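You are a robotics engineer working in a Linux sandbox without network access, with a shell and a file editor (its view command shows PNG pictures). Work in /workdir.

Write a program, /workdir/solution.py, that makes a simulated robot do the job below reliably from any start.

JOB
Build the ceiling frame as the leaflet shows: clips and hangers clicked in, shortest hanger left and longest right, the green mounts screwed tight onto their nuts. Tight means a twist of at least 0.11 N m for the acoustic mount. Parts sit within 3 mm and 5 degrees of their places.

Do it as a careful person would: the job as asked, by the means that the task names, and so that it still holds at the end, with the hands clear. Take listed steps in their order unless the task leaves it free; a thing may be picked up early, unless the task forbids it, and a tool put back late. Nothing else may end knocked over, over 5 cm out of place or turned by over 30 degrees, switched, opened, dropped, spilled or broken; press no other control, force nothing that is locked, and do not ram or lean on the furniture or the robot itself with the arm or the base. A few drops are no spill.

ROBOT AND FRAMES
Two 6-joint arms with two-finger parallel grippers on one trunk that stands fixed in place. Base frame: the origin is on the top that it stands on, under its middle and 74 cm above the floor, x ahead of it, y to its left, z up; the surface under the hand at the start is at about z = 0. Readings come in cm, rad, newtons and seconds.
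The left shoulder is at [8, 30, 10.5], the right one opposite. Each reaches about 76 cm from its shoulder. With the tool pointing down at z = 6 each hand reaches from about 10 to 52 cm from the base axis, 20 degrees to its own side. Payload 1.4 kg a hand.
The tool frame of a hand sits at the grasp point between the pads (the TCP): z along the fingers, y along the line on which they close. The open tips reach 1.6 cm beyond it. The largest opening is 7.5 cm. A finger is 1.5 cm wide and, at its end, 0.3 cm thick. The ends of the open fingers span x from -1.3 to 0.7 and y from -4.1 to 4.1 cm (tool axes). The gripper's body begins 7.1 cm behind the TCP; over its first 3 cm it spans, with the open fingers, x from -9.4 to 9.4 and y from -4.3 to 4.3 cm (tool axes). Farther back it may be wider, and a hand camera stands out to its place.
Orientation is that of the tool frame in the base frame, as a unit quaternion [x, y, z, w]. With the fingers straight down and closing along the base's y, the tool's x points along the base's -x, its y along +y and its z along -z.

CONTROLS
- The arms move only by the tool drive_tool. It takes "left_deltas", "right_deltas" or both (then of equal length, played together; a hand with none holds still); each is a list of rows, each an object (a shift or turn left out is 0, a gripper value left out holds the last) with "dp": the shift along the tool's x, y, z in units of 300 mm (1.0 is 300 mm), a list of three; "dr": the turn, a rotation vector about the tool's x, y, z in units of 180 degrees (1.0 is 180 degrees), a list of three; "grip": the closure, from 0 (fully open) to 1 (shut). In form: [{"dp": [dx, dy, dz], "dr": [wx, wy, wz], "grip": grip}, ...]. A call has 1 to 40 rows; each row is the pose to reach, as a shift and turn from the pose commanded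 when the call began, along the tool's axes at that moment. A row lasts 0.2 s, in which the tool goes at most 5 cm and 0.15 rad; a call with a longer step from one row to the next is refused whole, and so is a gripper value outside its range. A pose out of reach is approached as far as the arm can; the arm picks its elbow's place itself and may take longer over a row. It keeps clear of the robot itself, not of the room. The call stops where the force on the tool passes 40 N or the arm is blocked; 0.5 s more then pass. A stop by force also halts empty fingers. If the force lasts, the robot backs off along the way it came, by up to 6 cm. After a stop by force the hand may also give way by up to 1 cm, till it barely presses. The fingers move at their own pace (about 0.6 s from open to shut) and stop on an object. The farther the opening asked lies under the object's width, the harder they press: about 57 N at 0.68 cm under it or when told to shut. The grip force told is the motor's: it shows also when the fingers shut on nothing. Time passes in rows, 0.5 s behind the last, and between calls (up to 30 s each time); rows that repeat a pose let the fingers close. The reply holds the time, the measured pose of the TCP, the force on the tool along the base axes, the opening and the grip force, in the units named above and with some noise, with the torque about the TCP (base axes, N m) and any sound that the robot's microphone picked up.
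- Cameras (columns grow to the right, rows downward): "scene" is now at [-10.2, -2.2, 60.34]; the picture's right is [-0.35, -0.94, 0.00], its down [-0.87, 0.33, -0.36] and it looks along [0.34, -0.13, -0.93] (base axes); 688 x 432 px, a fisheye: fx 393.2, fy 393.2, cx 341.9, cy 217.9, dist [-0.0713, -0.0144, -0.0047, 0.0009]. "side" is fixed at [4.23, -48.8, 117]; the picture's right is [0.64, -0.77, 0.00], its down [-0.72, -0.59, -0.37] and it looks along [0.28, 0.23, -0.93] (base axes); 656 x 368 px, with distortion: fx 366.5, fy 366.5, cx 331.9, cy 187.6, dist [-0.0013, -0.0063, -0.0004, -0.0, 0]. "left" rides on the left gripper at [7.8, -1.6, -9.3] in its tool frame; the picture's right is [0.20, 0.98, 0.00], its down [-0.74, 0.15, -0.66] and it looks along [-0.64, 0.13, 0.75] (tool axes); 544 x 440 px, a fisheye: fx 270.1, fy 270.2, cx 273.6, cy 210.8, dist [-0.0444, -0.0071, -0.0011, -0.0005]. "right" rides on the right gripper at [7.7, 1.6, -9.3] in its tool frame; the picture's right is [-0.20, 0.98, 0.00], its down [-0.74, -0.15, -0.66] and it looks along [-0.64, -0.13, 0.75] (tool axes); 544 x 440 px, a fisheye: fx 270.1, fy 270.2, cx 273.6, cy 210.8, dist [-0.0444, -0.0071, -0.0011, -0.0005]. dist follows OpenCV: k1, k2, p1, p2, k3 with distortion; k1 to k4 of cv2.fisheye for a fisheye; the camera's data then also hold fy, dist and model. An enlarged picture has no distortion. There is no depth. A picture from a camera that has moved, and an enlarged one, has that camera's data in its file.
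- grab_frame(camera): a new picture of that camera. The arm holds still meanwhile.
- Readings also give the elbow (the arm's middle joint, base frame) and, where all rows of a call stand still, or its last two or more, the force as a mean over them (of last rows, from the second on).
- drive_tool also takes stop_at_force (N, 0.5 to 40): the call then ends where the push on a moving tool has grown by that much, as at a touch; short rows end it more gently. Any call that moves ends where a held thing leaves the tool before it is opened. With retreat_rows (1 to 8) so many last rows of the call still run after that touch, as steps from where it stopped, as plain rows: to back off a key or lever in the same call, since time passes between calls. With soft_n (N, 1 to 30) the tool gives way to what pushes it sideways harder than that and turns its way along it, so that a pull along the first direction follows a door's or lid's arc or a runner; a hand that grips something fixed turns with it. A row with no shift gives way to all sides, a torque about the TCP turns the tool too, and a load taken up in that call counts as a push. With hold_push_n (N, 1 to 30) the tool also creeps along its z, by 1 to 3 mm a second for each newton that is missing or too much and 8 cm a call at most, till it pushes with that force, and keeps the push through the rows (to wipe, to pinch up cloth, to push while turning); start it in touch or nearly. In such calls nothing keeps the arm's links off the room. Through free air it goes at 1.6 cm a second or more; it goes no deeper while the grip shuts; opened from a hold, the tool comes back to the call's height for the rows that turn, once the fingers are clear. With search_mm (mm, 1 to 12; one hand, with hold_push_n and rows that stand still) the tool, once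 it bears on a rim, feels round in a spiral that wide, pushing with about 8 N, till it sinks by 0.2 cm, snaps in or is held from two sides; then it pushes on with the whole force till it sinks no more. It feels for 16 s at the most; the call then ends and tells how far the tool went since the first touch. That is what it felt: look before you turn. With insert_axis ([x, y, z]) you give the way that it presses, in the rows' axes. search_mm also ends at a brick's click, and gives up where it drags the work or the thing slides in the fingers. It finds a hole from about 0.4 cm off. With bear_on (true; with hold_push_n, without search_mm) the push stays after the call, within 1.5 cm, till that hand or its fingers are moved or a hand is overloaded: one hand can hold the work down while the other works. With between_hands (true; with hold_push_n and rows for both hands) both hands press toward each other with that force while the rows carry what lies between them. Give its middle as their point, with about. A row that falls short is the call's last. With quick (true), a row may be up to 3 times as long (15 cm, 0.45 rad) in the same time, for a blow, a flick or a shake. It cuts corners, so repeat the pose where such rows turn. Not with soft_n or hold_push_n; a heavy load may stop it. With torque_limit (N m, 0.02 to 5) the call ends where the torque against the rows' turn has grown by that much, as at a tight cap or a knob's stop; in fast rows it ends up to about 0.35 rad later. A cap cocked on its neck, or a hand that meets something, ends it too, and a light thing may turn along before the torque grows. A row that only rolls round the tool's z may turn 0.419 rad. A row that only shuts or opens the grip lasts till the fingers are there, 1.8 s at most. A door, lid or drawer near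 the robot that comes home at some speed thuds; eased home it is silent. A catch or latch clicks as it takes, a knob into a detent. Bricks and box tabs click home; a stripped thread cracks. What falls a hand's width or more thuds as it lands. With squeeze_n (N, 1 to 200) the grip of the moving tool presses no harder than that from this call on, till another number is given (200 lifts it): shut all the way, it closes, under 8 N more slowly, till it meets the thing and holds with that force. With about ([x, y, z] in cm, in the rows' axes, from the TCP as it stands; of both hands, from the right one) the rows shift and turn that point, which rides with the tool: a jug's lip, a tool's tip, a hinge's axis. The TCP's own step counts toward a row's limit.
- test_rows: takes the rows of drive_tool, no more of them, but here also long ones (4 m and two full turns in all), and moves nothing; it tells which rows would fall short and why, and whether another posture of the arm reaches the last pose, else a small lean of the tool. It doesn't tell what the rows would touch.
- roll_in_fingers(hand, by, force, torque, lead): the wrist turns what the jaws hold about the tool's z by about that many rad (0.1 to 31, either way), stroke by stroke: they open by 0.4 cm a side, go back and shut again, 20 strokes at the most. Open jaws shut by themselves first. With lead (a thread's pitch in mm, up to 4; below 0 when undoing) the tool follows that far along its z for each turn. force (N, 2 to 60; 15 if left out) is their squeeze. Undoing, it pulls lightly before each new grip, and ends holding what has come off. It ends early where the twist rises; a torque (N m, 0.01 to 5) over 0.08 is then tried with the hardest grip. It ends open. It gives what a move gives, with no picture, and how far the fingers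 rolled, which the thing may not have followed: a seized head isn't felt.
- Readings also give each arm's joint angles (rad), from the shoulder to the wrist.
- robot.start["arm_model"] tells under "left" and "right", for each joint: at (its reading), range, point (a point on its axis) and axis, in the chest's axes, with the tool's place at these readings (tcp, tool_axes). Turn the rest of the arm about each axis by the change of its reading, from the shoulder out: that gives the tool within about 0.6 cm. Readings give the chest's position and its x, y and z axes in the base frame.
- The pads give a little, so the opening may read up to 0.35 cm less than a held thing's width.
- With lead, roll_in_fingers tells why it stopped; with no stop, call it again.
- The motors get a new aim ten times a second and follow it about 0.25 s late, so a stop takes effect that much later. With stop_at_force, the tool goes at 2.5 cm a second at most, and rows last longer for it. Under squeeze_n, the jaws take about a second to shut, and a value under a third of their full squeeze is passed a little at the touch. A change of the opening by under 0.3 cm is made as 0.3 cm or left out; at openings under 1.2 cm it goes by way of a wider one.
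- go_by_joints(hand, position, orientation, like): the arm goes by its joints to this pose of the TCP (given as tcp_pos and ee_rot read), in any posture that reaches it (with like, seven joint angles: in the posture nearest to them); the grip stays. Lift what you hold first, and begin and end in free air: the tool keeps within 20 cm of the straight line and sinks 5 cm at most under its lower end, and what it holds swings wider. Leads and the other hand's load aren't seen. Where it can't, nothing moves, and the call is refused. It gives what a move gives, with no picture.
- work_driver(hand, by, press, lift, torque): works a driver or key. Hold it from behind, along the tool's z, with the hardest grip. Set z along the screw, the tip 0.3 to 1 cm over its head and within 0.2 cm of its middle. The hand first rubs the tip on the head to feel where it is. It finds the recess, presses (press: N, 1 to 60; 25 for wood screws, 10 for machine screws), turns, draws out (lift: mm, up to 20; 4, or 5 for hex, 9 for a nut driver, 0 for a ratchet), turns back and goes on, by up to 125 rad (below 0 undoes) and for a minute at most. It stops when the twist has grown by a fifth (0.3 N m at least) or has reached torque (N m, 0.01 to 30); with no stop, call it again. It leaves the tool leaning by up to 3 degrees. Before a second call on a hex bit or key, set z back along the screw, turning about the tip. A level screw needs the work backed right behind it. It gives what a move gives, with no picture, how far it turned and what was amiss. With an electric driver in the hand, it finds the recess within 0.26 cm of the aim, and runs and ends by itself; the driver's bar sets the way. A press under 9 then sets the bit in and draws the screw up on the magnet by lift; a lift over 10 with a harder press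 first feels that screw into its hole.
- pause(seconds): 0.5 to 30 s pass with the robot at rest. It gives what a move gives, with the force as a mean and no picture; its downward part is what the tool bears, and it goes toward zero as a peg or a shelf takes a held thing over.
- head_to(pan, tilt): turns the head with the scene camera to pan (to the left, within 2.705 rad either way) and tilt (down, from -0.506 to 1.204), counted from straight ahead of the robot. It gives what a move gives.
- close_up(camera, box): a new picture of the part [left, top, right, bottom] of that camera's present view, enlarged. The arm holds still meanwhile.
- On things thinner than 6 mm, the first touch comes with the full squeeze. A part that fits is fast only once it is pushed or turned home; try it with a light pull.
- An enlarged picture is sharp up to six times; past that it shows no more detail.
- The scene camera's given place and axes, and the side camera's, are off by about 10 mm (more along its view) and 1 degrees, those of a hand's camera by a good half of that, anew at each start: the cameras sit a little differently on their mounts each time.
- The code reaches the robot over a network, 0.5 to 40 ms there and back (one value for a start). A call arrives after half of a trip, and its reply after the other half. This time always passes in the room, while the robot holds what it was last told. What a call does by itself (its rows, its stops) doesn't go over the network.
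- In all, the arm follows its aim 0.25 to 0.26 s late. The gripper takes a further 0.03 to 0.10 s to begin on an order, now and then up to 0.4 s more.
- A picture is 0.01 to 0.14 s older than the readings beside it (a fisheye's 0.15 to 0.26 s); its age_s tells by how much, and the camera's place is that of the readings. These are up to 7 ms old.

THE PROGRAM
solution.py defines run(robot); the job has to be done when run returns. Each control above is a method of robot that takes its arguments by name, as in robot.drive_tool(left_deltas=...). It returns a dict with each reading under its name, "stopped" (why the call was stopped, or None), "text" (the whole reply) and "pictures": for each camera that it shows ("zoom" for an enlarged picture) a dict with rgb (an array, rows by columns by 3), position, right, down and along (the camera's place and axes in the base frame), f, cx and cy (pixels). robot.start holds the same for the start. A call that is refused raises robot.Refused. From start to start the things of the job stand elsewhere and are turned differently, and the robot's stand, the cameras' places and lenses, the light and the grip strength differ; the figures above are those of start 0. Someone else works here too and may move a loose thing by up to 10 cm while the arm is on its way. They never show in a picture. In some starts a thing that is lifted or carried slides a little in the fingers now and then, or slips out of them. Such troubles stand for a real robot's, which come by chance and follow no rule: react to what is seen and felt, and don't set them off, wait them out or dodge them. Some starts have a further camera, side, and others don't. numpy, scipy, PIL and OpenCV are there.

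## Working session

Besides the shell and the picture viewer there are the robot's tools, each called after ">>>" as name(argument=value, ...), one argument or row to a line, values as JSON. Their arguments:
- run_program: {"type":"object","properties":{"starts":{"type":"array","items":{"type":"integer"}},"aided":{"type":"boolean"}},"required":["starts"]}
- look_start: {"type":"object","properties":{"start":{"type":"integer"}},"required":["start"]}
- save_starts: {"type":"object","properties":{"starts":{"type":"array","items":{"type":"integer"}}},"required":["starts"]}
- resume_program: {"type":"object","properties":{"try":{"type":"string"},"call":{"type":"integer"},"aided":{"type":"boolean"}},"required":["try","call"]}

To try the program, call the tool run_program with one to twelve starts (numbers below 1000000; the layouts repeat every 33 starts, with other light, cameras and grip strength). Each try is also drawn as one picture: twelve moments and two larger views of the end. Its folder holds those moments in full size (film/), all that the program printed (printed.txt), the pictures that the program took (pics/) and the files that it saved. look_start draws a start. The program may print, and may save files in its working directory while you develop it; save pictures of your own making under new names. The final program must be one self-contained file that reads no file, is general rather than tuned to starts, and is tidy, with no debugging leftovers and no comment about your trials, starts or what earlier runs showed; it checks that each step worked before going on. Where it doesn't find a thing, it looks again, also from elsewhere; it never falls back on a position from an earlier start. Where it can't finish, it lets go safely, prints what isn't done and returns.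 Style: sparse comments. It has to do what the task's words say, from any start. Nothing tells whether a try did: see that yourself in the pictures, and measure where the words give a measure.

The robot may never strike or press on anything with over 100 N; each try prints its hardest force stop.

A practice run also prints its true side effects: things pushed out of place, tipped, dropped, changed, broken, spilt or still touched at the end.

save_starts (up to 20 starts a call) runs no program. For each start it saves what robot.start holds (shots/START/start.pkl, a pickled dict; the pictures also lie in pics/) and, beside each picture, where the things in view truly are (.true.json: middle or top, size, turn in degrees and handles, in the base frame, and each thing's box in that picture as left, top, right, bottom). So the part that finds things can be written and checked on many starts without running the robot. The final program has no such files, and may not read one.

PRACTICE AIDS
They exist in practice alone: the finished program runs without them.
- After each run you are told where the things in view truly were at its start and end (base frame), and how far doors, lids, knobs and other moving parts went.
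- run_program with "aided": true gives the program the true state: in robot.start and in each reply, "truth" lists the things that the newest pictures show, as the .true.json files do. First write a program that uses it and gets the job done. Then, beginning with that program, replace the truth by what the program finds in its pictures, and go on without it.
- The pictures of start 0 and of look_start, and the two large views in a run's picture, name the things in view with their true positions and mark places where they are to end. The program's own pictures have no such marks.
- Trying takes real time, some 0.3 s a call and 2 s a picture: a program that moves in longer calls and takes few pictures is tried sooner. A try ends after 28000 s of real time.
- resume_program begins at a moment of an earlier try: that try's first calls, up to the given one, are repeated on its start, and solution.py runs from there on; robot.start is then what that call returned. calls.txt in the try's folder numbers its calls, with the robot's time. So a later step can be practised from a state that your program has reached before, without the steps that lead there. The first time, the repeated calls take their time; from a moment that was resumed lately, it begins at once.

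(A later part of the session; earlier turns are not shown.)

```bash
cd /workdir && cat src/50_table.py src/60_planning.py
```

```text
# ---------------------------------------------------------------- what is where

FIXED = spread(0.02, 0.05)


class Part:
    """A part; its rest is one of its kind's, or None where it does not lie flat on the table."""

    def __init__(self, kind, rest, pose):
        self.kind, self.rest, self.pose = kind, rest, pose
        self.in_hand = self.grasp = self.width = self.place = None
        self.vague = True
        self.lost = self.fast = False
        self.turned = 0
        self.tried = []

    def held(self):
        return self.in_hand is not None

    def balls_in_hand(self):
        return np.c_[apply(self.in_hand, self.kind.balls[:, :3]), self.kind.balls[:, 3]]

    def fallen(self):
        return not any(self.rest is rest for rest in self.kind.rests)

    def doubt(self, far, degrees):
        if self.rest is None:
            return spread(far, degrees)
        along = 2.5 if self.vague and self.kind in CHANNELS else far
        return moved(spread((along, far, 0.06), (0.6, 0.8, degrees)), inv(self.rest))

    def lay(self, pose):
        self.pose = pose
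        if self.rest is not None:
            T = pose @ self.kind.alike @ inv(self.rest)
            T = T[np.argmax(T[:, 2, 2] - 0.02 * (np.arange(len(T)) > 0))]
            self.pose = flat(*T[:2, 3], heading(T)) @ self.rest

    def middle(self):
        return apply(self.pose, [self.kind.shape.middle])[0]

    def corners(self, pose=None):
        grid = np.linspace(self.kind.shape.low, self.kind.shape.high, 5)
        return apply(self.pose if pose is None else pose, list(itertools.product(*grid.T)))


class Obstacles:
    def __init__(self, boxes):
        """boxes: (pose, low corner, high corner, growth) each."""
        self.back = inv(np.array([T @ shift(*(np.add(low, high) / 2)) for T, low, high, _ in boxes]))
        self.half = np.array([np.subtract(high, low) / 2 + grow for _, low, high, grow in boxes])

    def distance(self, points):
        """From each point to the nearest box, up to 12 cm."""
        least = np.full(points.shape[:-1], 12.0)
        cloud = points.reshape(-1, 3)
        centre, size = (cloud.min(0) + cloud.max(0)) / 2, np.linalg.norm(np.ptp(cloud, axis=0)) / 2
        for back, half in zip(self.back, self.half):
            if np.linalg.norm(np.maximum(np.abs(apply(back, [centre])) - half, 0)) < size + 12:
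                beyond = np.maximum(np.abs(apply(back, points)) - half, 0)
                least = np.minimum(least, np.sqrt((beyond ** 2).sum(-1)))
        return least


class Table:
    def __init__(self):
        self.jig = self.leaflet = None
        self.loose, self.fitted = [], []
        self.frame = JIG

    def fit_in(self, part, place):
        self.loose.remove(part)
        self.fitted.append(part)
        part.place, part.pose, part.fast = place, self.jig @ place, part.kind is not MOUNT
        self.reshape()

    def take_out(self, part):
        self.fitted.remove(part)
        self.loose.append(part)
        part.tried.append(part.place)
        part.place, part.rest, part.turned = None, None, 0
        self.reshape()

    def reshape(self):
        self.frame = Shape(JIG.solids + [S for part in self.fitted for S in part.kind.shape.placed(part.place)])

    def undone(self):
        """The kinds and places, in the leaflet's order, of the parts that are not fast yet."""
        return [(kind, place) for step in STEPS for kind, place in step
                if not any(part.place is place and part.fast for part in self.fitted)]

    def places_for(self, part):
        """The free places of a part. A mount takes the thread of one rod only and tries them longest first."""
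        places = [place for kind, place in self.undone() if kind is part.kind]
        if part.kind is MOUNT:
            return [min(places, key=lambda place: (sum(place is other for other in part.tried), -place[2, 3]))]
        return places

    def bodies(self, but=None):
        """What may hide a loose part."""
        return [(self.frame, self.jig), (LEAFLET, self.leaflet)] + [
            (part.kind.shape, part.pose) for part in self.loose if part is not but and not part.held()]

    def obstacles(self, but=(), arm=None):
        boxes = [(self.jig, S.min((0, 1)), S.max((0, 1)), 0) for S in JIG.solids if np.ptp(S[..., 2]) > 1]
        boxes += [(self.leaflet, LEAFLET.low, LEAFLET.high, 0.5), (self.leaflet, (0, -17, 0), (16, 17, 30), 0), *STAND]
        for part in self.loose + self.fitted:
            if part not in but and not part.held():
                grow = 0 if part in self.fitted else 0.5 if part.vague else 0.2
                boxes += [(part.pose, low, high, grow) for low, high in part.kind.boxes]
        if arm:
            boxes += [(shift(*p), (0, 0, 0), (0, 0, 0), r) for p, r in zip(*arm.balls(arm.q(), 7.5)) if r > 1]
        return Obstacles(boxes)

    def on_top(self, points, margin=0.0):
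        """Whether points lie over the table, and off the jig and the leaflet."""
        x, y, _ = np.moveaxis(apply(inv(self.jig), points), -1, 0)
        return ((np.asarray(points)[..., 0] > margin - 5) & (x < 36 - margin) & (np.abs(y) < 62.5 - margin)
                & ((np.abs(y) > np.where(x > 17.5, 21, 17)) | (x < -13.5) | (np.abs(x - 15.5) < 2)))


class Hunt:
    """How likely a missing part is to lie at each point of a grid over the table and the jig."""

    def __init__(self, table, near, every_way):
        self.every_way = every_way
        cells = np.array(list(itertools.product(np.arange(-39, 36, 3.0), np.arange(-60, 61, 3.0), [1])))
        self.on_jig = (np.abs(cells[:, :2]) < (13.5, 17)).all(1)
        self.cells = apply(table.jig, cells) + np.outer(self.on_jig, (0, 0, 4))
        free = table.on_top(self.cells) & (table.obstacles().distance(self.cells) > 1)
        self.chance = 1.0 * np.where(self.on_jig, every_way, free)
        if near is not None:
            self.chance /= 1 + (np.linalg.norm((self.cells - near)[:, :2], axis=1) / 12) ** 3
        apart = np.linalg.norm(self.cells[:, None] - self.cells, axis=2)
        self.nearness = np.exp(-(apart / 9) ** 2) * (self.on_jig[:, None] == self.on_jig)

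    def next_aim(self):
        best = (self.nearness @ self.chance).argmax()
        self.chance *= 1 - 0.5 * self.nearness[best]
        return self.cells[best], self.on_jig[best]

    def rule_out(self, look, bodies, on_jig, reach, factor):
        seen = np.all([look.sees(self.cells + corner, bodies) for corner in rectangle(-2, 2, -2, 2, 0)], 0)
        seen &= np.linalg.norm(self.cells - look.camera[:3, 3], axis=1) < reach
        self.chance[seen & (self.on_jig == on_jig)] *= factor


def recognise(look, part, bodies, far, leniency=0.0):
    """Fits the part and those like it, and makes it the one whose telltale edges show best."""
    guesses = [(part.kind, part.rest, part.pose)]
    for kind in part.kind.family:
        if kind is not part.kind:
            rest, pose = None, part.pose
            if part.rest is not None:
                rest = kind.all_rests[[r is part.rest for r in part.kind.all_rests].index(True)]
                pose = part.pose @ inv(part.rest) @ rest
                pose[:2, 3] = part.pose[:2, 3]
            guesses += [(kind, rest, pose @ shift(x)) for x in ((3.5, -3.5) if kind in CHANNELS else (0,))]
    fits = [look.find(kind.shape, pose, part.doubt(far, 7 * far), bodies, 2) for kind, _, pose in guesses]
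    least = part.kind.least - leniency
    good = [min(fit.score, fit.plain) > least for fit in fits]
    best = np.argmax([fit.proof + 3 * (fit is fits[0]) for fit in fits] + 999 * np.array(good))
    fit = fits[best]
    if good[best] and fit.count > 80 and fit.proof > 2:
        part.kind, part.rest, _ = guesses[best]
        part.lay(fit.world)
        return fit


def best_first(found):
    return [part for score, part in sorted(found, key=lambda pair: -pair[0]) if score > 0.28]


def spot_parts(look, table, kinds, bodies, every_way, around=None):
    """Likely parts on the table in a picture."""
    size = look.view.rgb.shape[0]
    seen = look.view.on_plane(look.camera, np.array(list(itertools.product((0, size), (0, size)))), 0)
    if around is not None:
        seen = around[:2] + np.array([[-28], [28]])
    low = np.maximum(seen.min(0), (-8, table.jig[1, 3] - 66))
    high = np.minimum(seen.max(0), table.jig[:2, 3] + (40, 66))
    if (high - low).min() < 20:
        return []
    look.view.blank(look.cover(bodies))
    scan = Scan(look.view, look.camera, (low[0], high[0], low[1], high[1]))
    found = []
    for kind in kinds:
        for rest in kind.all_rests if every_way or kind in HANGERS else kind.rests:
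            shape = Shape(kind.shape.placed(rest))
            upright = rest[2, 2] ** 2 > 0.9
            yaws = np.arange(0, 2 * np.pi / (len(kind.alike) if upright else 1), 0.4 / shape.radius)
            spots = [spot for _, spot in scan.best(shape, yaws, 30) if table.on_top(spot[:3, 3])]
            for spot in spots[:8 if kind is CLIP else 5]:
                part = Part(kind, rest, spot @ rest)
                if look.sees(apply(part.pose, kind.shape.starts), bodies).mean() > 0.6:
                    fit = look.find(kind.shape, part.pose, part.doubt(0.3, 30 / shape.radius), bodies, kind in CHANNELS)
                    part.lay(fit.world)
                    found.append((min(fit.score, fit.plain + 0.05), part))
    return best_first(found)


def spot_on_frame(look, table, kinds):
    """Likely parts that lie any way up on the jig, found among the edges that the frame does not account for."""
    look.view.disregard(table.frame, inv(look.camera) @ table.jig)
    x, y = table.jig[:2, 3]
    scan = Scan(look.view, look.camera, (x - 20, x + 20, y - 23, y + 23))
    found = []
    for kind in kinds:
        seeds = []
        for tilt in kind.tumbles():
            pose = shift(z=2.2) @ kind.rest(tilt)
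            yaws = np.arange(0, 2 * np.pi, 0.5 / kind.shape.radius)
            seeds += [(score, spot @ pose) for score, spot in scan.best(Shape(kind.shape.placed(pose)), yaws, 3)]
        poses = [pose for _, pose in sorted(seeds, key=lambda seed: -seed[0])[:30]]
        poses += [table.jig @ place @ shift(z=0.5) for other, place in table.undone() if other is kind]
        for pose in poses:
            fit = look.find(kind.shape, pose, moved(spread((0.4, 0.4, 1.0), 8), inv(pose) @ shift(*pose[:3, 3])),
                            table.bodies(), 1)
            found.append((fit.score * min(fit.count / 60, 1), Part(kind, None, fit.world)))
    return best_first(found)


def overlap(a, b):
    def within(a, b):
        points = apply(inv(b.pose) @ a.pose, a.kind.balls[:, :3])[:, None]
        return (np.maximum(b.kind.boxes[:, 0] - points, points - b.kind.boxes[:, 1]).max(-1) < 0.3).any()

    return within(a, b) or within(b, a)
# ---------------------------------------------------------------- planning

BACK = shift(z=-4)


def off_body(arm, q, held=None):
    """How far the hand, with what it holds, keeps from the stand and from its own upper arm."""
    frames, balls = chain(arm.base, q), GUARD * (1, arm.side, 1, 1)
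    if held:
        balls = np.vstack([balls, held.balls_in_hand()])
    middles = apply(frames[-1], balls[:, :3])
    offset, upper = middles - frames[1][..., None, :3, 3], frames[1][..., None, :3, 2]
    along = np.clip((offset * upper).sum(-1, keepdims=True), 0, 26.4)
    distance = np.minimum(np.linalg.norm(offset - along * upper, axis=-1) - 4.4, Obstacles(STAND).distance(middles))
    return (distance - balls[:, 3]).min(-1)


def clearance(arm, q, obstacles, opening, held=None):
    """The least distance between the arm, with what it holds, and anything else."""
    middles, radii = arm.balls(q, opening, held)
    distance = np.minimum(middles[..., 2], obstacles.distance(middles))
    return np.minimum(off_body(arm, q, held), (distance - radii).min(-1))


def route(arm, goal, obstacles, opening, random):
    """Joint angles to pass through on a clear way to goal."""
    start = arm.q()
    ends = np.array([start, goal])
    room = clearance(arm, ends, obstacles, opening, arm.held)
    ends_at = arm.frames(ends)[-1][:, :3, 3]

    def clear(path, margin):
        q = between(path, 0.03)
        away = np.linalg.norm(arm.frames(q)[-1][:, None, :3, 3] - ends_at, axis=-1)
        wanted = np.minimum((room + away * margin / 10 - 0.2).min(1), margin)
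        return all((clearance(arm, q[k::4], obstacles, opening, arm.held) >= wanted[k::4]).all()
                   for k in range(min(4, len(q))))

    for margin, wildness in itertools.product((2.0, 1.2), (0.0, 0.04, 0.08, 0.15, 0.3, 0.5, 0.8)):
        paths = []
        for _ in range(60 if wildness else 1):
            vias = start + np.outer((random.uniform(0, 0.35), random.uniform(0.65, 1)), goal - start)
            vias += wildness * (random.normal(size=6) * 0.5 + random.normal(size=(2, 6)) * 0.5
                                + [0, -1.0, 0, -0.6, 0, 0]) * [0.5, 1, 1, 1, 0.5, 1]
            paths.append([start, *np.clip(vias, LOW + 0.03, HIGH - 0.03), goal])
        for path in sorted(paths, key=lambda path: np.abs(np.diff(path, axis=0)).sum()):
            if clear(path, margin):
                return path
    return None


def effort(arm, tools):
    """How awkward each tool pose is for the arm; infinite where it is out of reach or too near the table."""
    cost = np.full(tools.shape[:-2], np.inf)
    where = np.array(tools[..., 2, 2] < -0.3)
    v = arm.calibration.values
    q = joints(arm.base @ twist(v[:6]), tools[where]) - v[6:12]
    spare = np.minimum(room_in_joints(q), q[:, 2] - 0.17) - (0.015 if arm.held else 0.035)
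    where[where.copy()] = spare > 0
    tools, q, spare = tools[where], q[spare > 0], spare[spare > 0]
    balls = hand_balls(5, arm.side)[[0, 1, 2, 3, -11, -10, -1, -9, -7, -6, -4]]
    low = (apply(tools, balls[:, :3])[..., 2] - balls[:, 3]).min(-1) < 0.1
    room, near = np.full(len(q), 9.0), ~low & (tools[:, 0, 3] < 30)
    if near.any():
        room[near] = off_body(arm, q[near] - v[12:18] * gravity_torques(q[near]))
    stretched = np.interp(q[:, 2], (0.2, 0.55, 0.8), (3, 0.5, 0))
    cost[where] = (1.5 * (1 + tools[:, 2, 2]) + 0.02 / (spare + 0.02) + stretched
                   + 0.4 * np.maximum(3.5 - room, 0) ** 2 + np.where(low | (room < 0), np.inf, 0))
    return cost


def opening_for(arm, tools, width, obstacles):
    """The widest of a few openings with which the hand has room in these poses, or None."""
    for opening in np.minimum(width + np.array([2.2, 1.6, 1.1]), 7.5):
        if clearance(arm, arm.solve(np.array(tools)), obstacles, opening).min() > 0.1:
            return opening


class Hop:
    """One carry of a part: by which arm, in which grasp, to which pose, and that in a rest or at a place."""

    def __init__(self, cost, part, arm, grasp, pose, rest, place=None):
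        self.cost, self.part, self.arm, self.grasp = cost, part, arm, grasp
        self.pose, self.rest, self.place = pose, rest, place


def free_spots(table, part, obstacles, random, room):
    """Poses and rests on the table in which the part has room, many of them near where it is."""
    kind, spots = part.kind, []
    rests = kind.all_rests if part.fallen() else kind.rests
    for rest in rests:
        poses = turn('z', random.integers(24, size=4000) * 15 * DEG)
        poses[:, :2, 3] = random.uniform((8, -70), (56, 70), (4000, 2))
        poses[::4, :2, 3] = random.normal(part.middle()[:2], 9, (1000, 2))
        poses = poses @ rest @ random.choice(kind.alike, 4000)
        feet = apply(poses, kind.balls[:, :3]) * [1, 1, 0]
        free = table.on_top(feet, 8).all(1) & (obstacles.distance(feet).min(1) > room)
        spots += [(pose, rest, None) for pose in poses[free][:(150 if kind is MOUNT else 300 if part.fallen() else 700)]]
    return spots


def plan(table, arms, part, random, regrasps, price):
    """The first hop of the best way to bring a part to a place of its kind, by way of the table if need be."""
    kind, obstacles, places = part.kind, table.obstacles(but=[part]), table.places_for(part)
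    stops = [(part.pose, part.rest, None)]
    stops += free_spots(table, part, obstacles, random, 4 - price / 3) if regrasps else []
    spots = len(stops)
    stops += [(table.jig @ place @ alike, None, place) for place in places for alike in kind.alike[:2]]
    grasps = [grasp for grasp in (kind.all_grasps if part.fallen() else kind.grasps) if grasp.price <= price]
    grasps += [part.grasp] * part.held()
    holds = np.array([grasp.pose for grasp in grasps])
    holds[-1] = inv(part.in_hand) if part.held() else holds[-1]
    tools = np.array([stop[0] for stop in stops])[:, None] @ holds
    above = tools @ BACK
    above[1:spots] = shift(z=2) @ tools[1:spots] @ shift(z=-1)
    above[spots:] = shift(z=kind.entry + 1.5) @ tools[spots:]
    cost = np.array([effort(arm, tools) + effort(arm, above) for arm in arms]) + [grasp.price for grasp in grasps]
    cost[:, spots:] *= [2 if grasp.final else np.inf for grasp in grasps]
    cost[:, np.outer([stop[1] is not part.rest for stop in stops], [grasp.rough for grasp in grasps])] = np.inf
    for a, arm in enumerate(arms):
        for tool in arm.failed:
            cost[a] += 2.0 * (np.abs(tools - tool) < [0.15, 0.15, 0.15, 1.5]).all((2, 3))
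    checked = set()
    if part.held():
        first = [arm.held is part for arm in arms].index(True), 0, len(grasps) - 1
        cost[:, 0], cost[first] = np.inf, 0
        checked.add(first)

    def passes(a, p, g):
        if (a, p, g) not in checked:
            checked.add((a, p, g))
            way = tools[p, g], tools[p, g] @ shift(z=-1), above[p, g]
            if not opening_for(arms[a], way, grasps[g].width - 0.3 * (p >= spots), obstacles):
                cost[a, p, g] = np.inf
        return np.isfinite(cost[a, p, g])

    for _ in range(600):
        ahead = [np.r_[np.full(spots, np.inf), np.zeros(len(stops) - spots)]]
        for _ in range(1 + regrasps):
            holding = (cost + ahead[-1][:, None])[:, 1:].min(1)
            ahead.append(np.minimum(ahead[0], 2.5 + (cost + holding[:, None]).min((0, 2))))
        total, p, hops = ahead[-1][0], 0, []
        if not np.isfinite(total):
            return None
        for remaining in ahead[-2::-1]:
            if p < spots:
                then = cost + remaining[:, None]
                then[:, 0] = np.inf
                a, g = np.unravel_index((cost[:, p] + then.min(1)).argmin(), holding.shape)
                hops.append((a, g, p, then[a, :, g].argmin()))
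                p = hops[-1][3]
        if all([passes(a, p, g) and passes(a, to, g) for a, g, p, to in hops]):
            a, g, _, to = hops[0]
            return Hop(total, part, arms[a], grasps[g], *stops[to])
    return None


def next_hop(table, arms, parts, random):
    """The best hop for any of the parts; simple ways are tried first."""
    hops = []
    for regrasps, price, fair in ((0, 0.8, 6.5), (2, 0.8, 12), (4, 4, 0)):
        hops += [hop for part in parts if (hop := plan(table, arms, part, random, regrasps, price))]
        if any(hop.cost < fair for hop in hops):
            break
    return min(hops, key=lambda hop: hop.cost, default=None)


def spot_aside(table, arm, random):
    """The handiest free pose and rest for the held part, or else those that it came from."""
    part, obstacles = arm.held, table.obstacles()
    spots = [(pose, rest) for pose, rest, _ in free_spots(table, part, obstacles, random, 3)
             if rest is part.rest or not part.grasp.rough]
    tools = np.reshape([pose for pose, _ in spots], (-1, 4, 4)) @ inv(part.in_hand)
    above = shift(z=2) @ tools @ shift(z=-1)
    cost = effort(arm, tools) + effort(arm, above)
    for i in np.argsort(cost)[:40]:
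        if np.isfinite(cost[i]) and opening_for(arm, [tools[i], above[i]], part.width, obstacles):
            return spots[i]
    return part.pose, part.rest


def turning_range(arm, seat, obstacles):
    """The longest row of tool poses, clockwise, in which the arm can hold the mount that sits at seat."""
    best = []
    for lean in range(0, 49, 6):
        grasps = pinches((0, 0, 2.75), 3.8, range(180, -360, -6), [lean], 0.8)
        tools = shift(*seat[:3, 3]) @ np.array([grasp.pose for grasp in grasps])
        q = arm.solve(np.array([tools, shift(z=1.5) @ tools]))
        free = ((room_in_joints(q) > 0.04) & (q[..., 2] > 0.25)).all(0) & (clearance(arm, q[0], obstacles, 5) > 0.6)
        ends = np.flatnonzero(np.diff(np.r_[0, free, 0])).reshape(-1, 2)
        for first, last in ends:
            if last - first > 1.1 * len(best):
                best = tools[first:last]
    return best
```

```bash
cd /workdir && cat src/70_job.py
```

```text
# ---------------------------------------------------------------- finding things and getting about

class Worker:
    def __init__(self, robot):
        self.link = Link(robot)
        self.head = Head(self.link)
        self.arms = [Arm(self.link, name) for name in ('left', 'right')]
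        self.table = Table()
        self.random = np.random.default_rng(0)
        self.surveyed = False

    def other(self, arm):
        return self.arms[self.arms[0] is arm]

    def withdraw(self, arm):
        """Backs the hand off: upward or, with empty fingers, along them if that is clearer."""
        ways = [(4, 0), (3, 0.5), (2, 0.5)] + ([] if arm.held else [(3, 1.5), (2, 3), (0.3, 4)])
        tools = np.array([[shift(z=up * t) @ arm.tool() @ shift(z=-back * t) for t in (0.2, 0.5, 1)]
                          for up, back in ways])
        q = arm.solve(tools)
        room = clearance(arm, q, self.table.obstacles(), arm.read('grip_width'), arm.held).sum(1)
        spare = np.minimum(room_in_joints(q), (q[..., 2] - 0.35) / 4).min(1)
        arm.go(tools[(room + 50 * np.minimum(spare, 0)).argmax(), -1], step=1.0)

    def travel(self, arm, goal, opening=None):
        obstacles = self.table.obstacles(arm=self.other(arm))
        widest = max(arm.read('grip_width'), opening or 0)
        if clearance(arm, arm.q(), obstacles, widest, arm.held) < 0.4:
            self.withdraw(arm)
        for _ in range(3):
            path = route(arm, goal, obstacles, widest, self.random)
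            if path is None:
                self.withdraw(arm)
            elif stopped := arm.follow(path, opening=opening)['stopped']:
                raise Trouble(f'the {arm.name} arm was stopped: {stopped}')
            elif gap(arm.read_tool(), chain(arm.base, goal)[-1])[0] < 2.0:
                return
        raise Trouble(f'the {arm.name} arm does not get through')

    def tucked(self, arm):
        """Folded up over the table, in line with the head's sight where parts may lie beyond."""
        outward = self.table.jig is not None and arm.side * self.table.jig[1, 3] > -12
        return np.array([(1.0 if outward else 0.3) * arm.side, -0.3, 1.8, 1.3, 0, 0])

    def park(self, arm):
        if np.abs(arm.q() - self.tucked(arm)).max() > 0.1:
            self.travel(arm, self.tucked(arm))

    def arm_bodies(self):
        return [(arm.silhouette(), np.eye(4)) for arm in self.arms]

    def find_jig(self):
        table = self.table
        for arm in self.arms:
            arm.follow([arm.q(), self.tucked(arm)])
        for y in (0, 25, -25, 45, -45):
            look = self.head.look_at(36, y, 200)
            scan = Scan(look.view, look.camera, (10, 65, y - 55, y + 55))
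            for _, spot in scan.best(JIG, np.arange(-30, 31, 2) * DEG, 2):
                fit = look.find(JIG, spot, spread((1.5, 1.5, 0.02), (0.05, 0.05, 2)), self.arm_bodies(), 3)
                if fit.score > 0.45 and fit.count > 400:
                    table.jig = flat(*fit.world[:2, 3], heading(fit.world))
                    look.learn(fit, table.jig, FIXED)
                    look = self.head.look_at(table.jig[0, 3] + 25, table.jig[1, 3], 200)
                    self.learn_from_jig(look, self.arm_bodies())
                    behind = table.jig @ shift(17.2) @ turn('y', 32 * DEG)
                    table.leaflet = look.find(LEAFLET, behind, spread((0.5, 2, 0.5), 1.5), self.arm_bodies(), 4).world
                    return
        raise Trouble('the jig is not to be seen')

    def learn_from_jig(self, look, bodies=(), searches=1):
        fit = look.find(self.table.frame, self.table.jig, FIXED, bodies, searches)
        good = fit.score > 0.36 and fit.count > 150 and fit.surprise < 8
        if good:
            look.learn(fit, self.table.jig, FIXED)
        return fit if good else None

    def viewpoints(self, arm, aim, near, far, swing=15):
        """Joint angles from which the hand camera sees aim past the fingers, the steepest view first."""
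        yaw, out, aside, roll = self.random.uniform((-swing, -50, -30, -115), (swing, 15, 30, 115), (1500, 4)).T * DEG
        bearing = np.arctan2(*(aim - arm.base[:3, 3])[1::-1])
        tools = turn('z', bearing + yaw) @ turn('y', out) @ turn('x', aside) @ turn('z', roll) @ DOWN
        cameras = tools @ arm.mount @ turn('x', 10 * DEG)
        tools[:, :3, 3] = aim - cameras[:, :3, 2] * self.random.uniform(near, far, (1500, 1)) - cameras[:, :3, 3]
        q = arm.solve(tools)
        good = (room_in_joints(q) > 0.12) & (q[:, 2] > 0.4) & (tools[:, 2, 3] > 8) & (cameras[:, 2, 2] < -0.5)
        q = q[good][np.argsort(cameras[good, 2, 2])]
        return q[clearance(arm, q, self.table.obstacles(arm=self.other(arm)), 7.5) > 4] if len(q) else q

    def view(self, aim, near, far):
        """Takes a hand to where its camera looks at aim; returns the arm, or None if neither gets there."""
        nearer_first = sorted(self.arms, key=lambda arm: -arm.side * aim[1])
        for (swing, farther), arm in itertools.product(((15, 0), (150, 6)), nearer_first):
            self.park(self.other(arm))
            q = self.viewpoints(arm, aim, near, far + farther, swing)[:20]
            if len(q):
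                self.calibrate(arm)
                way = np.abs(q - arm.q()).sum(1)
                self.travel(arm, q[(way + 9 * (way < 0.7)).argmin()], 7.5)
                return arm

    def calibrate(self, arm):
        """Finds the hand camera's place from the fingers, and the arm's errors from views of the jig."""
        if arm.ready:
            return
        near = np.clip(apply(inv(self.table.jig), [arm.base[:3, 3]]), (0, -7, 2), (0, 7, 2))
        q = self.viewpoints(arm, apply(self.table.jig, near)[0], 24, 40)
        apart = np.abs(q - np.median(q, 0)).sum(1)
        apart, views, eyes = apart.max() - apart + 9, 0, []
        for _ in range(10):
            goal = q[apart.argmax()]
            apart = np.minimum(apart, np.abs(q - goal).sum(1))
            self.travel(arm, goal, 6.0)
            if eyes is not None:
                eyes = None if arm.find_fingers(eyes) else eyes
            look = arm.look(apply(self.table.jig, JIG.starts))
            views += self.learn_from_jig(look, searches=4 if views < 3 else 2) is not None
            if views >= 5 and eyes is None:
                arm.ready = True
                return
        raise Trouble(f'the {arm.name} hand camera does not find its bearings')

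    def missing(self):
        """The kinds of which fewer parts are known than the frame needs."""
        needed = [kind for step in STEPS for kind, _ in step]
        known = [part.kind for part in self.table.loose + self.table.fitted]
        return [kind for kind in dict.fromkeys(needed)
                if sum(k in kind.family for k in known) < sum(k in kind.family for k in needed)]

    def search(self, candidates, closer, arms=()):
        """Adds the missing parts among the candidates that a closer picture bears out."""
        table = self.table
        for first in candidates[:24]:
            if first.kind in self.missing() and not any(overlap(first, known) for known in table.loose):
                rivals = [part for part in candidates if part.kind in first.kind.family
                          and np.linalg.norm(part.middle() - first.middle()) < 2.5][:4]
                look = closer(first.middle() + (first.corners() - first.middle()) * 1.3)
                fits = [(fit.score, part) for part in rivals
                        if (fit := recognise(look, part, [*arms, *table.bodies()], 0.3, 0.04))]
                for part in best_first(fits)[:1]:
                    if not any(overlap(part, known) for known in table.loose):
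                        table.loose.append(part)

    def confirm(self):
        """Looks with the hand cameras at the parts that are vaguely known, and forgets what is not there."""
        table = self.table
        while vague := [part for part in table.loose if part.vague]:
            first = max(vague, key=lambda part: part.middle()[1])
            far = 24 if first.kind in CHANNELS else 18
            for _ in range(2):
                arm = self.view(first.middle(), far, far + 10)
                for part in vague if arm else ():
                    if part.vague and (part is first or arm.has_in_view(part)):
                        part.vague = not recognise(arm.look(part.corners(), 50), part, table.bodies(but=part), 0.6)
                if not first.vague:
                    break
            else:
                table.loose.remove(first)

    def search_by_hand(self, hunt):
        table = self.table
        aim, on_jig = hunt.next_aim()
        if arm := self.view(aim, 24, 36):
            look = arm.look([aim], 130 if on_jig else 150)
            if on_jig:
                self.learn_from_jig(look, searches=2)
                candidates = spot_on_frame(look, table, self.missing())
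            else:
                candidates = spot_parts(look, table, self.missing(), table.bodies(), hunt.every_way, aim)
            hunt.rule_out(look, table.bodies(), on_jig, 42, 0.4 if on_jig else 0.15)
            self.search(candidates, lambda points: arm.look(points, 50))
            self.confirm()

    def search_by_head(self, hunt, tiles):
        table = self.table
        for arm in self.arms:
            self.park(arm)
        for tile in tiles:
            if self.missing():
                look, arms = self.head.look_at(*tile), self.arm_bodies()
                if len(self.head.calibration.poses) < 6:
                    self.learn_from_jig(look, arms)
                hunt.rule_out(look, arms + table.bodies(), False, 100, 0.3)
                self.search(spot_parts(look, table, self.missing(), arms + table.bodies(), hunt.every_way),
                            self.head.zoom, arms)
        self.confirm()

    def survey(self, near=None):
        """Looks over the table and the jig, from the place near outward, till no part is missing."""
        hunt, self.surveyed = Hunt(self.table, near, self.surveyed), True
        x, y = self.table.jig[:2, 3]
        tiles = [(x - 8, y)] + [(u, y + v) for v in (22, 48, -22, -48) for u in (18, 50)]
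        if near is not None:
            tiles = [near[:2]] + sorted(tiles, key=lambda tile: np.linalg.norm(tile - near[:2]))
        self.confirm()
        for number in range(30):
            if self.missing() and number == (0 if near is None else 3):
                attempt(self.search_by_head, hunt, tiles)
            if self.missing():
                attempt(self.search_by_hand, hunt)
```

```bash
cd /workdir && cat src/80_skills.py; cat dev/debug.py; cat dev/lg.sh dev/gone.sh
```

```text
# ---------------------------------------------------------------- handling

PATIENCE = 36
TIGHT = 0.5  # N m as read; well over what is asked plus the wrist's own friction

# Ways in for a part's lower end: outward, up, tilt in degrees
CLIP_WAY = [(0.35, 3.6, 6), (0.35, 3.5, 12), (0.35, 3.0, 12), (0.35, 2.6, 12), (0.35, 2.35, 12), (0, 2.35, 12),
            (-0.3, 2.35, 12), (-0.6, 2.35, 12), (-0.6, 2.35, 12), (-0.6, 2.25, 8), (-0.6, 2.1, 4),
            (-0.6, 1.9, 0), (-0.5, 1.5, 0), (-0.2, 1.1, 0), (0, 0.7, 0), (0, 0.4, 0)]
CHANNEL_WAY = [(-0.3, 1.7, 2), (-0.5, 1.6, 4), (-0.5, 1.6, 4), (-0.5, 1.2, 4), (-0.5, 0.8, 4), (-0.5, 0.45, 4),
               (-0.5, 0.45, 4), (-0.1, 0.45, 4), (0.3, 0.45, 4), (0.75, 0.45, 4), (0.75, 0.45, 4), (0.75, 0.45, 2.6),
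               (0.75, 0.4, 1.3), (0.75, 0.3, 0), (0.75, 0.3, 0), (0.35, 0.3, 0), (0, 0.3, 0)]


class Builder(Worker):
    patience = PATIENCE

    def sight(self, arm, part):
        """Finds a loose part with the hand camera; returns its pose as the arm has to aim at it."""
        look, bodies = arm.look(part.corners(), 70), self.table.bodies(but=part)
        slides = np.linspace(-10, 10, 9) if part.kind in CHANNELS else ()
        fits = [look.find(part.kind.shape, part.pose @ shift(x), part.doubt(far, 7 * far), bodies, searches)
                for x, far, searches in [(0, 0.4, 1), (0, 1.1, 3)] + [(x, 1.1, 1) for x in slides]]
        fit = max(fits, key=lambda fit: fit.score + 0.03 * (fit is fits[0]) + 0.01 * fit.proof * (len(slides) > 0))
        if fit.score < part.kind.least - 0.04 or fit.count < 60 or fit.proof < -4:
            raise Lost(part)
        part.lay(fit.world)
        part.vague = False
        return look.seen(fit)

    def look_at_held(self, arm, points=()):
        """Measures how the part sits in the fingers, in a picture that also takes in points."""
        part = arm.held
        look = arm.look(np.vstack([part.corners(arm.tool() @ part.in_hand), *points]), 70)
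        fits, doubt = [], spread((0.25, 0.06, 0.25), (0.4 if part.kind in CHANNELS else 1.5, 3, 1.5))
        for widening in (1, 12):
            fits.append(look.view.locate(part.kind.shape, inv(arm.eye()) @ part.in_hand,
                                         moved(doubt * widening, inv(part.in_hand)), look.riders, 2 + widening // 4))
            if fits[0].score > 0.48:
                break
        fit = fits[-1] if fits[-1].score > fits[0].score + 0.04 else fits[0]
        if fit.score < 0.33:
            part.grasp = Grasp(part.grasp.pose, part.grasp.width, False, 2)
            raise Trouble(f'the {part.kind.name} is not seen in the fingers')
        part.in_hand = arm.eye() @ fit.pose
        look.riders.append((part.kind.shape, fit.pose, 0.1))
        return look

    def pick(self, arm, part, grasp):
        kind, tool = part.kind, part.pose @ grasp.pose
        opening = opening_for(arm, [tool, tool @ shift(z=-1), tool @ BACK], grasp.width, self.table.obstacles([part]))
        self.travel(arm, arm.solve(tool @ BACK), opening)
        for back in (2, 0):
            seen = self.sight(arm, part)
            if np.greater(gap(tool, part.pose @ grasp.pose), (1.0, 8)).any():
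                return
            there = arm.reach(seen @ grasp.pose @ shift(z=-back), step=0.7, within=0.15 + back / 10)
        if not there:
            raise Trouble(f'the fingers do not get to the {kind.name}')
        tool = arm.tool()
        width = arm.grip(0, squeeze_n=200)
        if width < 0.3 or abs(width - grasp.width + 0.1) > (1.5 if grasp.rough else 0.35):
            arm.grip(opening)
            raise Lost(part)
        part.in_hand, part.grasp, part.width, arm.held = inv(tool) @ seen, grasp, width, part
        part.in_hand[1, 3] -= apply(part.in_hand, [grasp.pose[:3, 3]])[0, 1]
        self.withdraw(arm)
        if not grasp.rough:
            self.look_at_held(arm)

    def let_go(self, arm, more):
        part = arm.release()
        arm.grip(min(arm.read('grip_width') + more, 7.5))
        part.vague = True
        self.withdraw(arm)

    def put_down(self, arm, pose, rest):
        part = arm.held
        self.travel(arm, arm.solve(shift(z=2) @ pose @ inv(part.in_hand) @ shift(z=-1)))
        if not part.grasp.rough:
            self.look_at_held(arm)
        goal = pose @ inv(part.in_hand)
        arm.reach(shift(z=1.2) @ goal, within=0.5)
        arm.go(shift(z=0.6) @ goal, step=0.4)
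        met = arm.feel_down(2.2)
        log('DOWN', met, (arm.tool() - goal)[:3, 3])
        part.rest = rest
        self.let_go(arm, 2.2)
        part.lay(part.pose)

    def find_frame(self, look):
        fit = look.find(self.table.frame, self.table.jig, FIXED, (), 2)
        if fit.score < 0.3 and fit.count > 60:
            raise Trouble('the jig is not seen from the hand')
        look.learn(fit, self.table.jig, FIXED)
        return fit.pose

    def aim(self, arm, place):
        """The tool pose, as the arm has to aim, that has the held part at its place in the jig."""
        part, table = arm.held, self.table
        look = self.look_at_held(arm, [part.corners(table.jig @ place)])
        frame = self.find_frame(look)
        if part.kind is MOUNT:
            hanger = min(table.fitted, key=lambda other: gap(other.place, place)[0] + 99 * (other.kind not in HANGERS))
            fit = look.view.locate(hanger.kind.shape, frame @ hanger.place, spread((0.15, 0.08, 0.04), 0.5), look.riders)
            frame = fit.pose @ inv(hanger.place) if fit.score > 0.4 else frame
        goal = look.camera @ frame @ place @ inv(part.in_hand)
        if not np.isfinite(effort(arm, goal)):
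            raise Trouble(f'the {part.kind.name} cannot be fitted as it is held')
        return goal

    def line_up(self, arm, place):
        """Brings the held part to just over its place; returns the tool pose that has it home."""
        part, entry = arm.held, arm.held.kind.entry
        self.travel(arm, arm.solve(shift(z=entry + 1.5) @ self.table.jig @ place @ inv(part.in_hand)))
        goal = self.aim(arm, place)
        for _ in range(4):
            arm.reach(shift(z=entry + 0.5) @ goal, step=0.7, within=0.07)
            goal = self.aim(arm, place)
            off = (arm.tool() @ part.in_hand - goal @ part.in_hand)[:3, 3]
            log('LINEUP', off, untwist(arm.tool() @ inv(goal))[3:] / DEG)
            if np.hypot(*off[:2]) < 0.15 and gap(arm.tool(), goal)[1] < 1.5:
                break
        return goal

    def hook_in(self, arm, goal, end, way):
        """Tilts the held part, lays its lower end against what it fits to, and rights it there."""
        held = arm.held.in_hand
        ways = [np.array([goal @ held @ shift(s * (end + out), 0, up) @ turn('y', s * tilt * DEG)
                          @ shift(-s * end) @ inv(held) for out, up, tilt in way]) for s in SIDES]
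        arm.trace(max(ways, key=lambda tools: min(room_in_joints(arm.solve(tools)).min(), 0.1)
                      + 0.01 * self.random.random()))

    def press_home(self, arm, snaps):
        """Pushes harder and harder till one more snap is heard."""
        q, force = arm.q(), 0
        while self.link.snaps == snaps and force < 42:
            force += 6
            if arm.push(q, force - 6, force)['stopped']:
                break
        else:
            arm.push(q, force, 0)
        log('PRESS', force, self.link.snaps > snaps)
        if self.link.snaps == snaps:
            raise Trouble(f'the {arm.held.kind.name} does not click in')

    def inspect(self, arm, part, place):
        """Checks that a part lies at its place; where it does not, notes how it lies."""
        table, home = self.table, self.table.jig @ place
        look = arm.look(part.corners(home), 90)
        riders = list(look.riders)
        look.riders.append((part.kind.shape, inv(look.camera) @ home, 0.1))
        frame = self.find_frame(look)
        fit = look.view.locate(part.kind.shape, frame @ place, spread(0.3, 2), riders + [(table.frame, frame, 0)], 3)
        log('INSPECT', part.kind.name, '%.2f' % fit.score, fit.count, deg(untwist(inv(frame @ place) @ fit.pose)))
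        if fit.score < 0.33:
            raise Lost(part)
        part.pose = table.jig @ inv(frame) @ fit.pose
        ends = [(s * part.kind.shape.high[0], 0, 1) for s in SIDES]
        if np.abs(apply(inv(home) @ part.pose, ends) - ends)[:, 1:].max() > 0.55:
            raise Trouble(f'the {part.kind.name} does not lie in its place')

    def seat(self, arm, turned):
        """Lowers the held part into its place and clicks it in if it clicks."""
        kind, snaps = arm.held.kind, self.link.snaps
        goal = self.line_up(arm, turned)
        if kind is CLIP:
            self.hook_in(arm, goal, 2.45, CLIP_WAY)
        elif kind in CHANNELS:
            self.hook_in(arm, goal, kind.shape.high[0], CHANNEL_WAY)
        else:
            arm.go(shift(z=1.1 if kind is MOUNT else 0.6) @ goal, step=0.3)
        arm.feel_down(2.0)
        log('SEATED', (arm.tool() - goal)[:3, 3])
        if kind is MOUNT and (arm.tool() - goal)[2, 3] > 0.7:
            arm.feel_round(goal)
            log('SEARCHED', (arm.tool() - goal)[:3, 3])
        if (arm.tool() - goal)[2, 3] > (0.7 if kind is MOUNT else 0.45) and self.link.snaps == snaps:
            raise Trouble(f'the {kind.name} does not go in')
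        if kind is CLIP or kind in HANGERS:
            self.press_home(arm, snaps)

    def fit(self, arm, pose, place):
        """Puts the held part into a place, which it is to fill in this pose."""
        part, turned = arm.held, inv(self.table.jig) @ pose
        try:
            self.seat(arm, turned)
        except Trouble as trouble:
            if part.kind is MOUNT and isinstance(trouble, Blocked):
                part.tried += [other for _, other in STEPS[-1] if other[2, 3] <= place[2, 3]]
            if arm.held:
                self.withdraw(arm)
            raise
        part.rest = None
        self.let_go(arm, 1.0)
        if part.kind in CHANNELS:
            self.inspect(arm, part, turned)
        self.table.fit_in(part, place)

    def find_on_rod(self, arm, part):
        """The axis of a mount as the arm has to aim at it, and the mount's height over its nut."""
        look = arm.look(part.corners(), 110)
        seat = self.find_frame(look) @ part.place
        fit = look.view.locate(MOUNT.shape, seat @ shift(z=0.2), spread(0.15, (0.3, 0.3, 0.01)), look.riders)
        if fit.score < 0.3:
            raise Trouble('the mount is not seen on its rod')
        log('MOUNT', arm.name, '%.2f' % fit.score, (inv(seat) @ fit.pose)[:3, 3], 'eye', inv(seat)[:3, 3])
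        return shift(*look.seen(fit)[:3, 3]), (inv(seat) @ fit.pose)[2, 3]

    def tighten(self, arm, axis):
        """Turns on in small steps; tells whether the twist got high enough."""
        for _ in range(20):
            arm.trace([axis @ turn('z', -1.5 * DEG) @ inv(axis) @ arm.tool()] * 4)
            if arm.read('wrist_torque')[2] > TIGHT:
                return True
        return False

    def screw_down(self, part):
        """Turns a mount down its rod, stroke by stroke, till it is tight or is found not to be on the thread."""
        table = self.table
        tools, arm = max(((turning_range(arm, part.pose, table.obstacles([part])), arm) for arm in self.arms),
                         key=lambda pair: len(pair[0]))
        if len(tools) < 6:
            raise Trouble('there is no room to turn the mount')
        self.prepare(arm)
        self.travel(arm, arm.solve(shift(z=1.5) @ tools[0] @ shift(z=-1.5)), 5.6)
        axis, height = self.find_on_rod(arm, part)
        shorter = any(place[2, 3] < part.place[2, 3] for _, place in table.undone())
        if height < 0.24 and shorter and not part.turned and not any(place is part.place for place in part.tried):
            return table.take_out(part)
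        tools = shift(*(axis - part.pose)[:3, 3] - (0, 0, 0.15)) @ tools
        arm.reach(tools[0], step=0.7, within=0.2)
        stiff, stiff_strokes = False, 0
        while not part.fast and part.turned < 7 * 360 and stiff_strokes < 8:
            if abs(arm.grip(0, squeeze_n=40 if stiff else 16) - 3.7) > 0.3:
                break
            if stiff:
                part.fast, stiff = self.tighten(arm, axis), False
                stiff_strokes += 1
            else:
                stiff = bool(arm.trace([*tools[1:], tools[-1]], torque_limit=0.15)['stopped'])
            at = gap(tools, arm.tool())[1].argmin()
            part.turned += 6 * at + 1
            arm.grip(4.9)
            if not part.fast:
                arm.trace([*tools[at::-1], tools[0]])
        log('TURNED', part.turned, part.fast)
        arm.grip(5.6, squeeze_n=200)
        self.withdraw(arm)
        if not part.fast:
            if part.turned >= 7 * 360:
                table.take_out(part)
            raise Trouble('the mount does not get tight')

    def prepare(self, arm):
        """Clears the way for an arm and calibrates it; tells whether plans made for it before still hold."""
        ready = arm.ready
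        self.park(self.other(arm))
        self.calibrate(arm)
        return ready

    def refind(self, part):
        part.lost, part.vague = False, True
        if part.rest is None:
            self.confirm()
        else:
            self.table.loose.remove(part)
        if part not in self.table.loose:
            self.survey(part.middle())

    def advance(self):
        """Does the next thing that the frame needs."""
        table = self.table
        for part in table.loose:
            if part.lost:
                return self.refind(part)
        for part in table.fitted:
            if not part.fast:
                return self.screw_down(part)
        kind = table.undone()[0][0]
        holder = next((arm for arm in self.arms if arm.held), None)
        parts = [holder.held] if holder else [part for part in table.loose if part.kind is kind]
        if not parts:
            for part in table.loose:
                part.vague |= part.kind in kind.family
            self.patience -= PATIENCE // 3
            return self.survey()
        hop = next_hop(table, self.arms, [part for part in parts if part.rest is None] or parts, self.random)
        log('HOP', describe(hop))
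        if hop is None and holder:
            return self.put_down(holder, *spot_aside(table, holder, self.random))
        if hop is None:
            parts[0].vague = True
            self.confirm()
            raise Trouble(f'no way is found to bring the {kind.name} to its place')
        try:
            if hop.place is not None and holder:
                self.fit(holder, hop.pose, hop.place)
            elif holder:
                self.put_down(holder, hop.pose, hop.rest)
            elif self.prepare(hop.arm):
                self.pick(hop.arm, hop.part, hop.grasp)
        except Trouble:
            hop.arm.failed.append((hop.pose if holder else hop.part.pose) @ hop.grasp.pose)
            raise

    def finish(self):
        """Sets down what is still held and takes the hands clear."""
        for arm in self.arms:
            if arm.held:
                attempt(self.put_down, arm, *spot_aside(self.table, arm, self.random))
            attempt(self.park, arm)

    def build(self):
        self.find_jig()
        attempt(self.survey)
        while (left := len(self.table.undone())) and self.patience > 0:
            attempt(self.advance)
            self.patience = PATIENCE if len(self.table.undone()) < left else self.patience - 1
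        self.finish()


def attempt(action, *arguments):
    try:
        action(*arguments)
    except Trouble as trouble:
        print('Setback:', trouble)


def run(robot):
    builder = Builder(robot)
    attempt(builder.build)
    undone = [kind.name for kind, _ in builder.table.undone()]
    print('Not done: ' + ', '.join(undone) if undone else 'The ceiling frame is built.')
# ---- development hooks (never part of the final program)
import pickle, sys, time, traceback
np.set_printoptions(precision=2, suppress=True, linewidth=200)
LOG = open('log.txt', 'w'); FITS = []; META = {}; STATE = {'n': 0, 'clock': 0, 'truth': None}
_print = print
def log(*a):
    _print('%4d %6.1f' % (STATE['n'], STATE['clock']), *a, file=LOG); LOG.flush()
def deg(x): return np.r_[x[:3], x[3:] / DEG]
def name_of(shape):
    for k in [LONG, SHORT, CLIP, MOUNT] + HANGERS:
        if k.shape is shape: return k.name
    return 'leaflet' if shape is LEAFLET else 'frame' if len(shape.solids) > 30 else 'other%d' % len(shape.solids)
_call = Link.__call__
def call(self, name, **k):
    STATE['n'] += 1
    r = _call(self, name, **k); STATE['clock'] = r.get('clock', STATE['clock'])
    if 'truth' in r: STATE['truth'] = r['truth']
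    if name not in ('close_up', 'head_to', 'pause'):
        h = k.get('hand') or ('left' if 'left_deltas' in k else 'right'); opts = {a: b for a, b in k.items() if 'deltas' not in a}
        extra = [l for l in r['text'].split('\n') if l.strip() and not l.startswith(('clock', 'left_', 'right_', 'chest', 'head', 'truth')) and 'joints allow' not in l and not (l.startswith('stops so far') and len(l) < 20)]
        log(' .', name[:5], h[0], len(k.get(h + '_deltas', ())), opts or '', np.array(r[h + '_tcp_pos']), 'F', np.array(r[h + '_wrist_force']), 'M', np.array(r[h + '_wrist_torque']), 'w', r[h + '_grip_width'], r[h + '_finger_force'], ' | '.join(extra)[:400])
    return r
Link.__call__ = call
_picture = Link.picture
def picture(self, camera, *a, **k):
    v = _picture(self, camera, *a, **k); v.n = STATE['n']; v.cam = camera
    cv2.imwrite('p%d.jpg' % v.n, v.rgb[..., ::-1], [1, 97]); META[v.n] = (v.f, v.centre, v.given); return v
Link.picture = picture
_locate = View.locate
def locate(self, shape, prior, cov, cover=(), searches=2):
    f = _locate(self, shape, prior, cov, cover, searches); who = sys._getframe(2).f_code.co_name
    if who != 'spot_parts':
        log(' fit', self.cam, 'pic', self.n, name_of(shape), 's %.2f %.2f n %d p %.0f sur %.1f' % (f.score, f.plain, f.count, f.proof, f.surprise), deg(untwist(inv(prior) @ f.pose)))
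        FITS.append((self.n, name_of(shape), f.score, self.outline(shape, f.pose, cover, 3)[1].astype('f2'), prior, cov, f.pose, f.information, [(c[0].solids if len(c[0].solids) < 30 else len(c[0].solids), c[1], c[2]) for c in cover] if self.cam != 'scene' else None))
    return f
View.locate = locate
def traced(cls, *names):
    for n in names:
        def wrap(fn, n=n):
            def g(self, *a, **k):
                log('>', n, *[getattr(x, 'name', None) or getattr(getattr(x, 'kind', None), 'name', '') for x in a])
                try: return fn(self, *a, **k)
                except Trouble as e: log('! trouble in', n, e); raise
            return g
        if hasattr(cls, n): setattr(cls, n, wrap(getattr(cls, n)))
traced(Worker, 'find_jig', 'survey', 'search_by_hand', 'search_by_head')
def dump(w=None):
    pickle.dump(FITS, open('fits.pkl', 'wb')); pickle.dump(META, open('meta.pkl', 'wb'))

traced(Builder, 'pick', 'put_down', 'fit', 'screw_down')
def describe(hop):
    if hop is None: return 'none'
    T = hop.pose @ hop.grasp.pose; P = hop.part.pose @ hop.grasp.pose
    return '%s %s %s lean %.0f to %s lean %.0f w %.1f%s %s cost %.1f' % (hop.part.kind.name, hop.arm.name, hop.part.middle().round(1), np.arccos(-P[2, 2].clip(-1, 1)) / DEG, T[:3, 3].round(1), np.arccos(-T[2, 2].clip(-1, 1)) / DEG, hop.grasp.width, ' rough' * hop.grasp.rough, 'PLACE' if hop.place is not None else 'spot', hop.cost)
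def print(*a, **k):
    log('PRINT', *a); _print('%d:' % STATE['n'], *a, **k)
_advance = Builder.advance
def advance(self):
    self.link('pause', seconds=0.5); checkpoint(self); _advance(self)
Builder.advance = advance
_survey = Worker.survey
def survey(self, *a):
    _survey(self, *a); log('KNOWN', ' '.join('%s(%.0f,%.0f)' % (p.kind.name[0] + p.kind.name.split()[-1][:2], *p.middle()[:2]) for p in self.table.loose), 'missing', [k.name for k in self.missing()])
Worker.survey = survey
_run = run
def run(robot):
    t0 = time.time()
    try: _run(robot)
    except Exception: _print('\n'.join(l[:160] for l in traceback.format_exc(limit=-4).split('\n') if '~~' not in l and '^^' not in l))
    finally: dump(); _print('real %.0f s, cpu %.0f s' % (time.time() - t0, time.process_time()))
KINDS = [LONG, SHORT, CLIP, MOUNT] + HANGERS
def shared(w):
    return [w.link, JIG] + KINDS + [r for k in KINDS for r in k.rests] + [p for s in STEPS for _, p in s] + [w.head.calibration.model] + w.arms + [Part, Table, Shape, Hop, Grasp, JIG.telltale] + [r for k in KINDS for r in k.all_rests[len(k.rests):]]
def checkpoint(w, **more):
    S = shared(w)
    class P(pickle.Pickler):
        def persistent_id(self, o): return next((i for i, x in enumerate(S) if x is o), None)
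    cal = lambda c: {k: v for k, v in c.__dict__.items() if k != 'model'}
    with open('cp_%d.pkl' % STATE['n'], 'wb') as f:
        P(f).dump(dict(table=w.table, head=cal(w.head.calibration), arms=[({k: v for k, v in a.__dict__.items() if k != 'calibration'}, cal(a.calibration)) for a in w.arms], more=more, lenses={k: {**v, 'rgb': v['rgb'].shape} for k, v in w.link.start['pictures'].items()}))
def restore(robot, folder, n):
    class R:
        start = pickle.load(open('/workdir/shots/0/start.pkl', 'rb')); Refused = robot.Refused
    w = Builder(R); S = shared(w)
    class U(pickle.Unpickler):
        def persistent_load(self, i): return S[i]
    d = U(open('/workdir/runs/%s/cp_%d.pkl' % (folder, n), 'rb')).load()
    w.table = d['table']; w.head.calibration.__dict__.update(d['head'])
    for a, (own, cal) in zip(w.arms, d['arms']): a.__dict__.update(own); a.calibration.__dict__.update(cal)
    w.link.robot = robot; w.link.start = {'pictures': {k: {**v, 'rgb': np.zeros(v['rgb']) if isinstance(v['rgb'], tuple) else v['rgb']} for k, v in d['lenses'].items()}}; STATE['n'] = n
    w.link.readings = robot.start
    return w, d['more']
def truth_of(name):
    return [(t['centre'], t.get('yaw'), t.get('tilt')) for t in STATE['truth'] or [] if name in t['name']]
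#!/bin/bash
# lg.sh run from to [grep -v pattern] [width]
awk -v a=$2 -v b=$3 '$1>=a && $1<=b' /workdir/runs/$1/log.txt | grep -v "${4:- fit [lrs]}" | sed 's/ M \[[^]]*\]//; s/[a-z]* hand out of reach, approached as far as the arm can/OOR/; s/  */ /g' | cut -c1-${5:-170}
for d in runs/$1_*; do grep -B${2:-3} "PRINT Setback.*gone" $d/log.txt | grep -v "PRINT\|^--" | sed 's/ M \[[^]]*\]//; s/  */ /g' | cut -c1-150 | awk -v d=${d##*start} '/trouble/{print d": "$1" "$6" "$8" "$9" << "last} {last=$0}' | cut -c1-200; done
```

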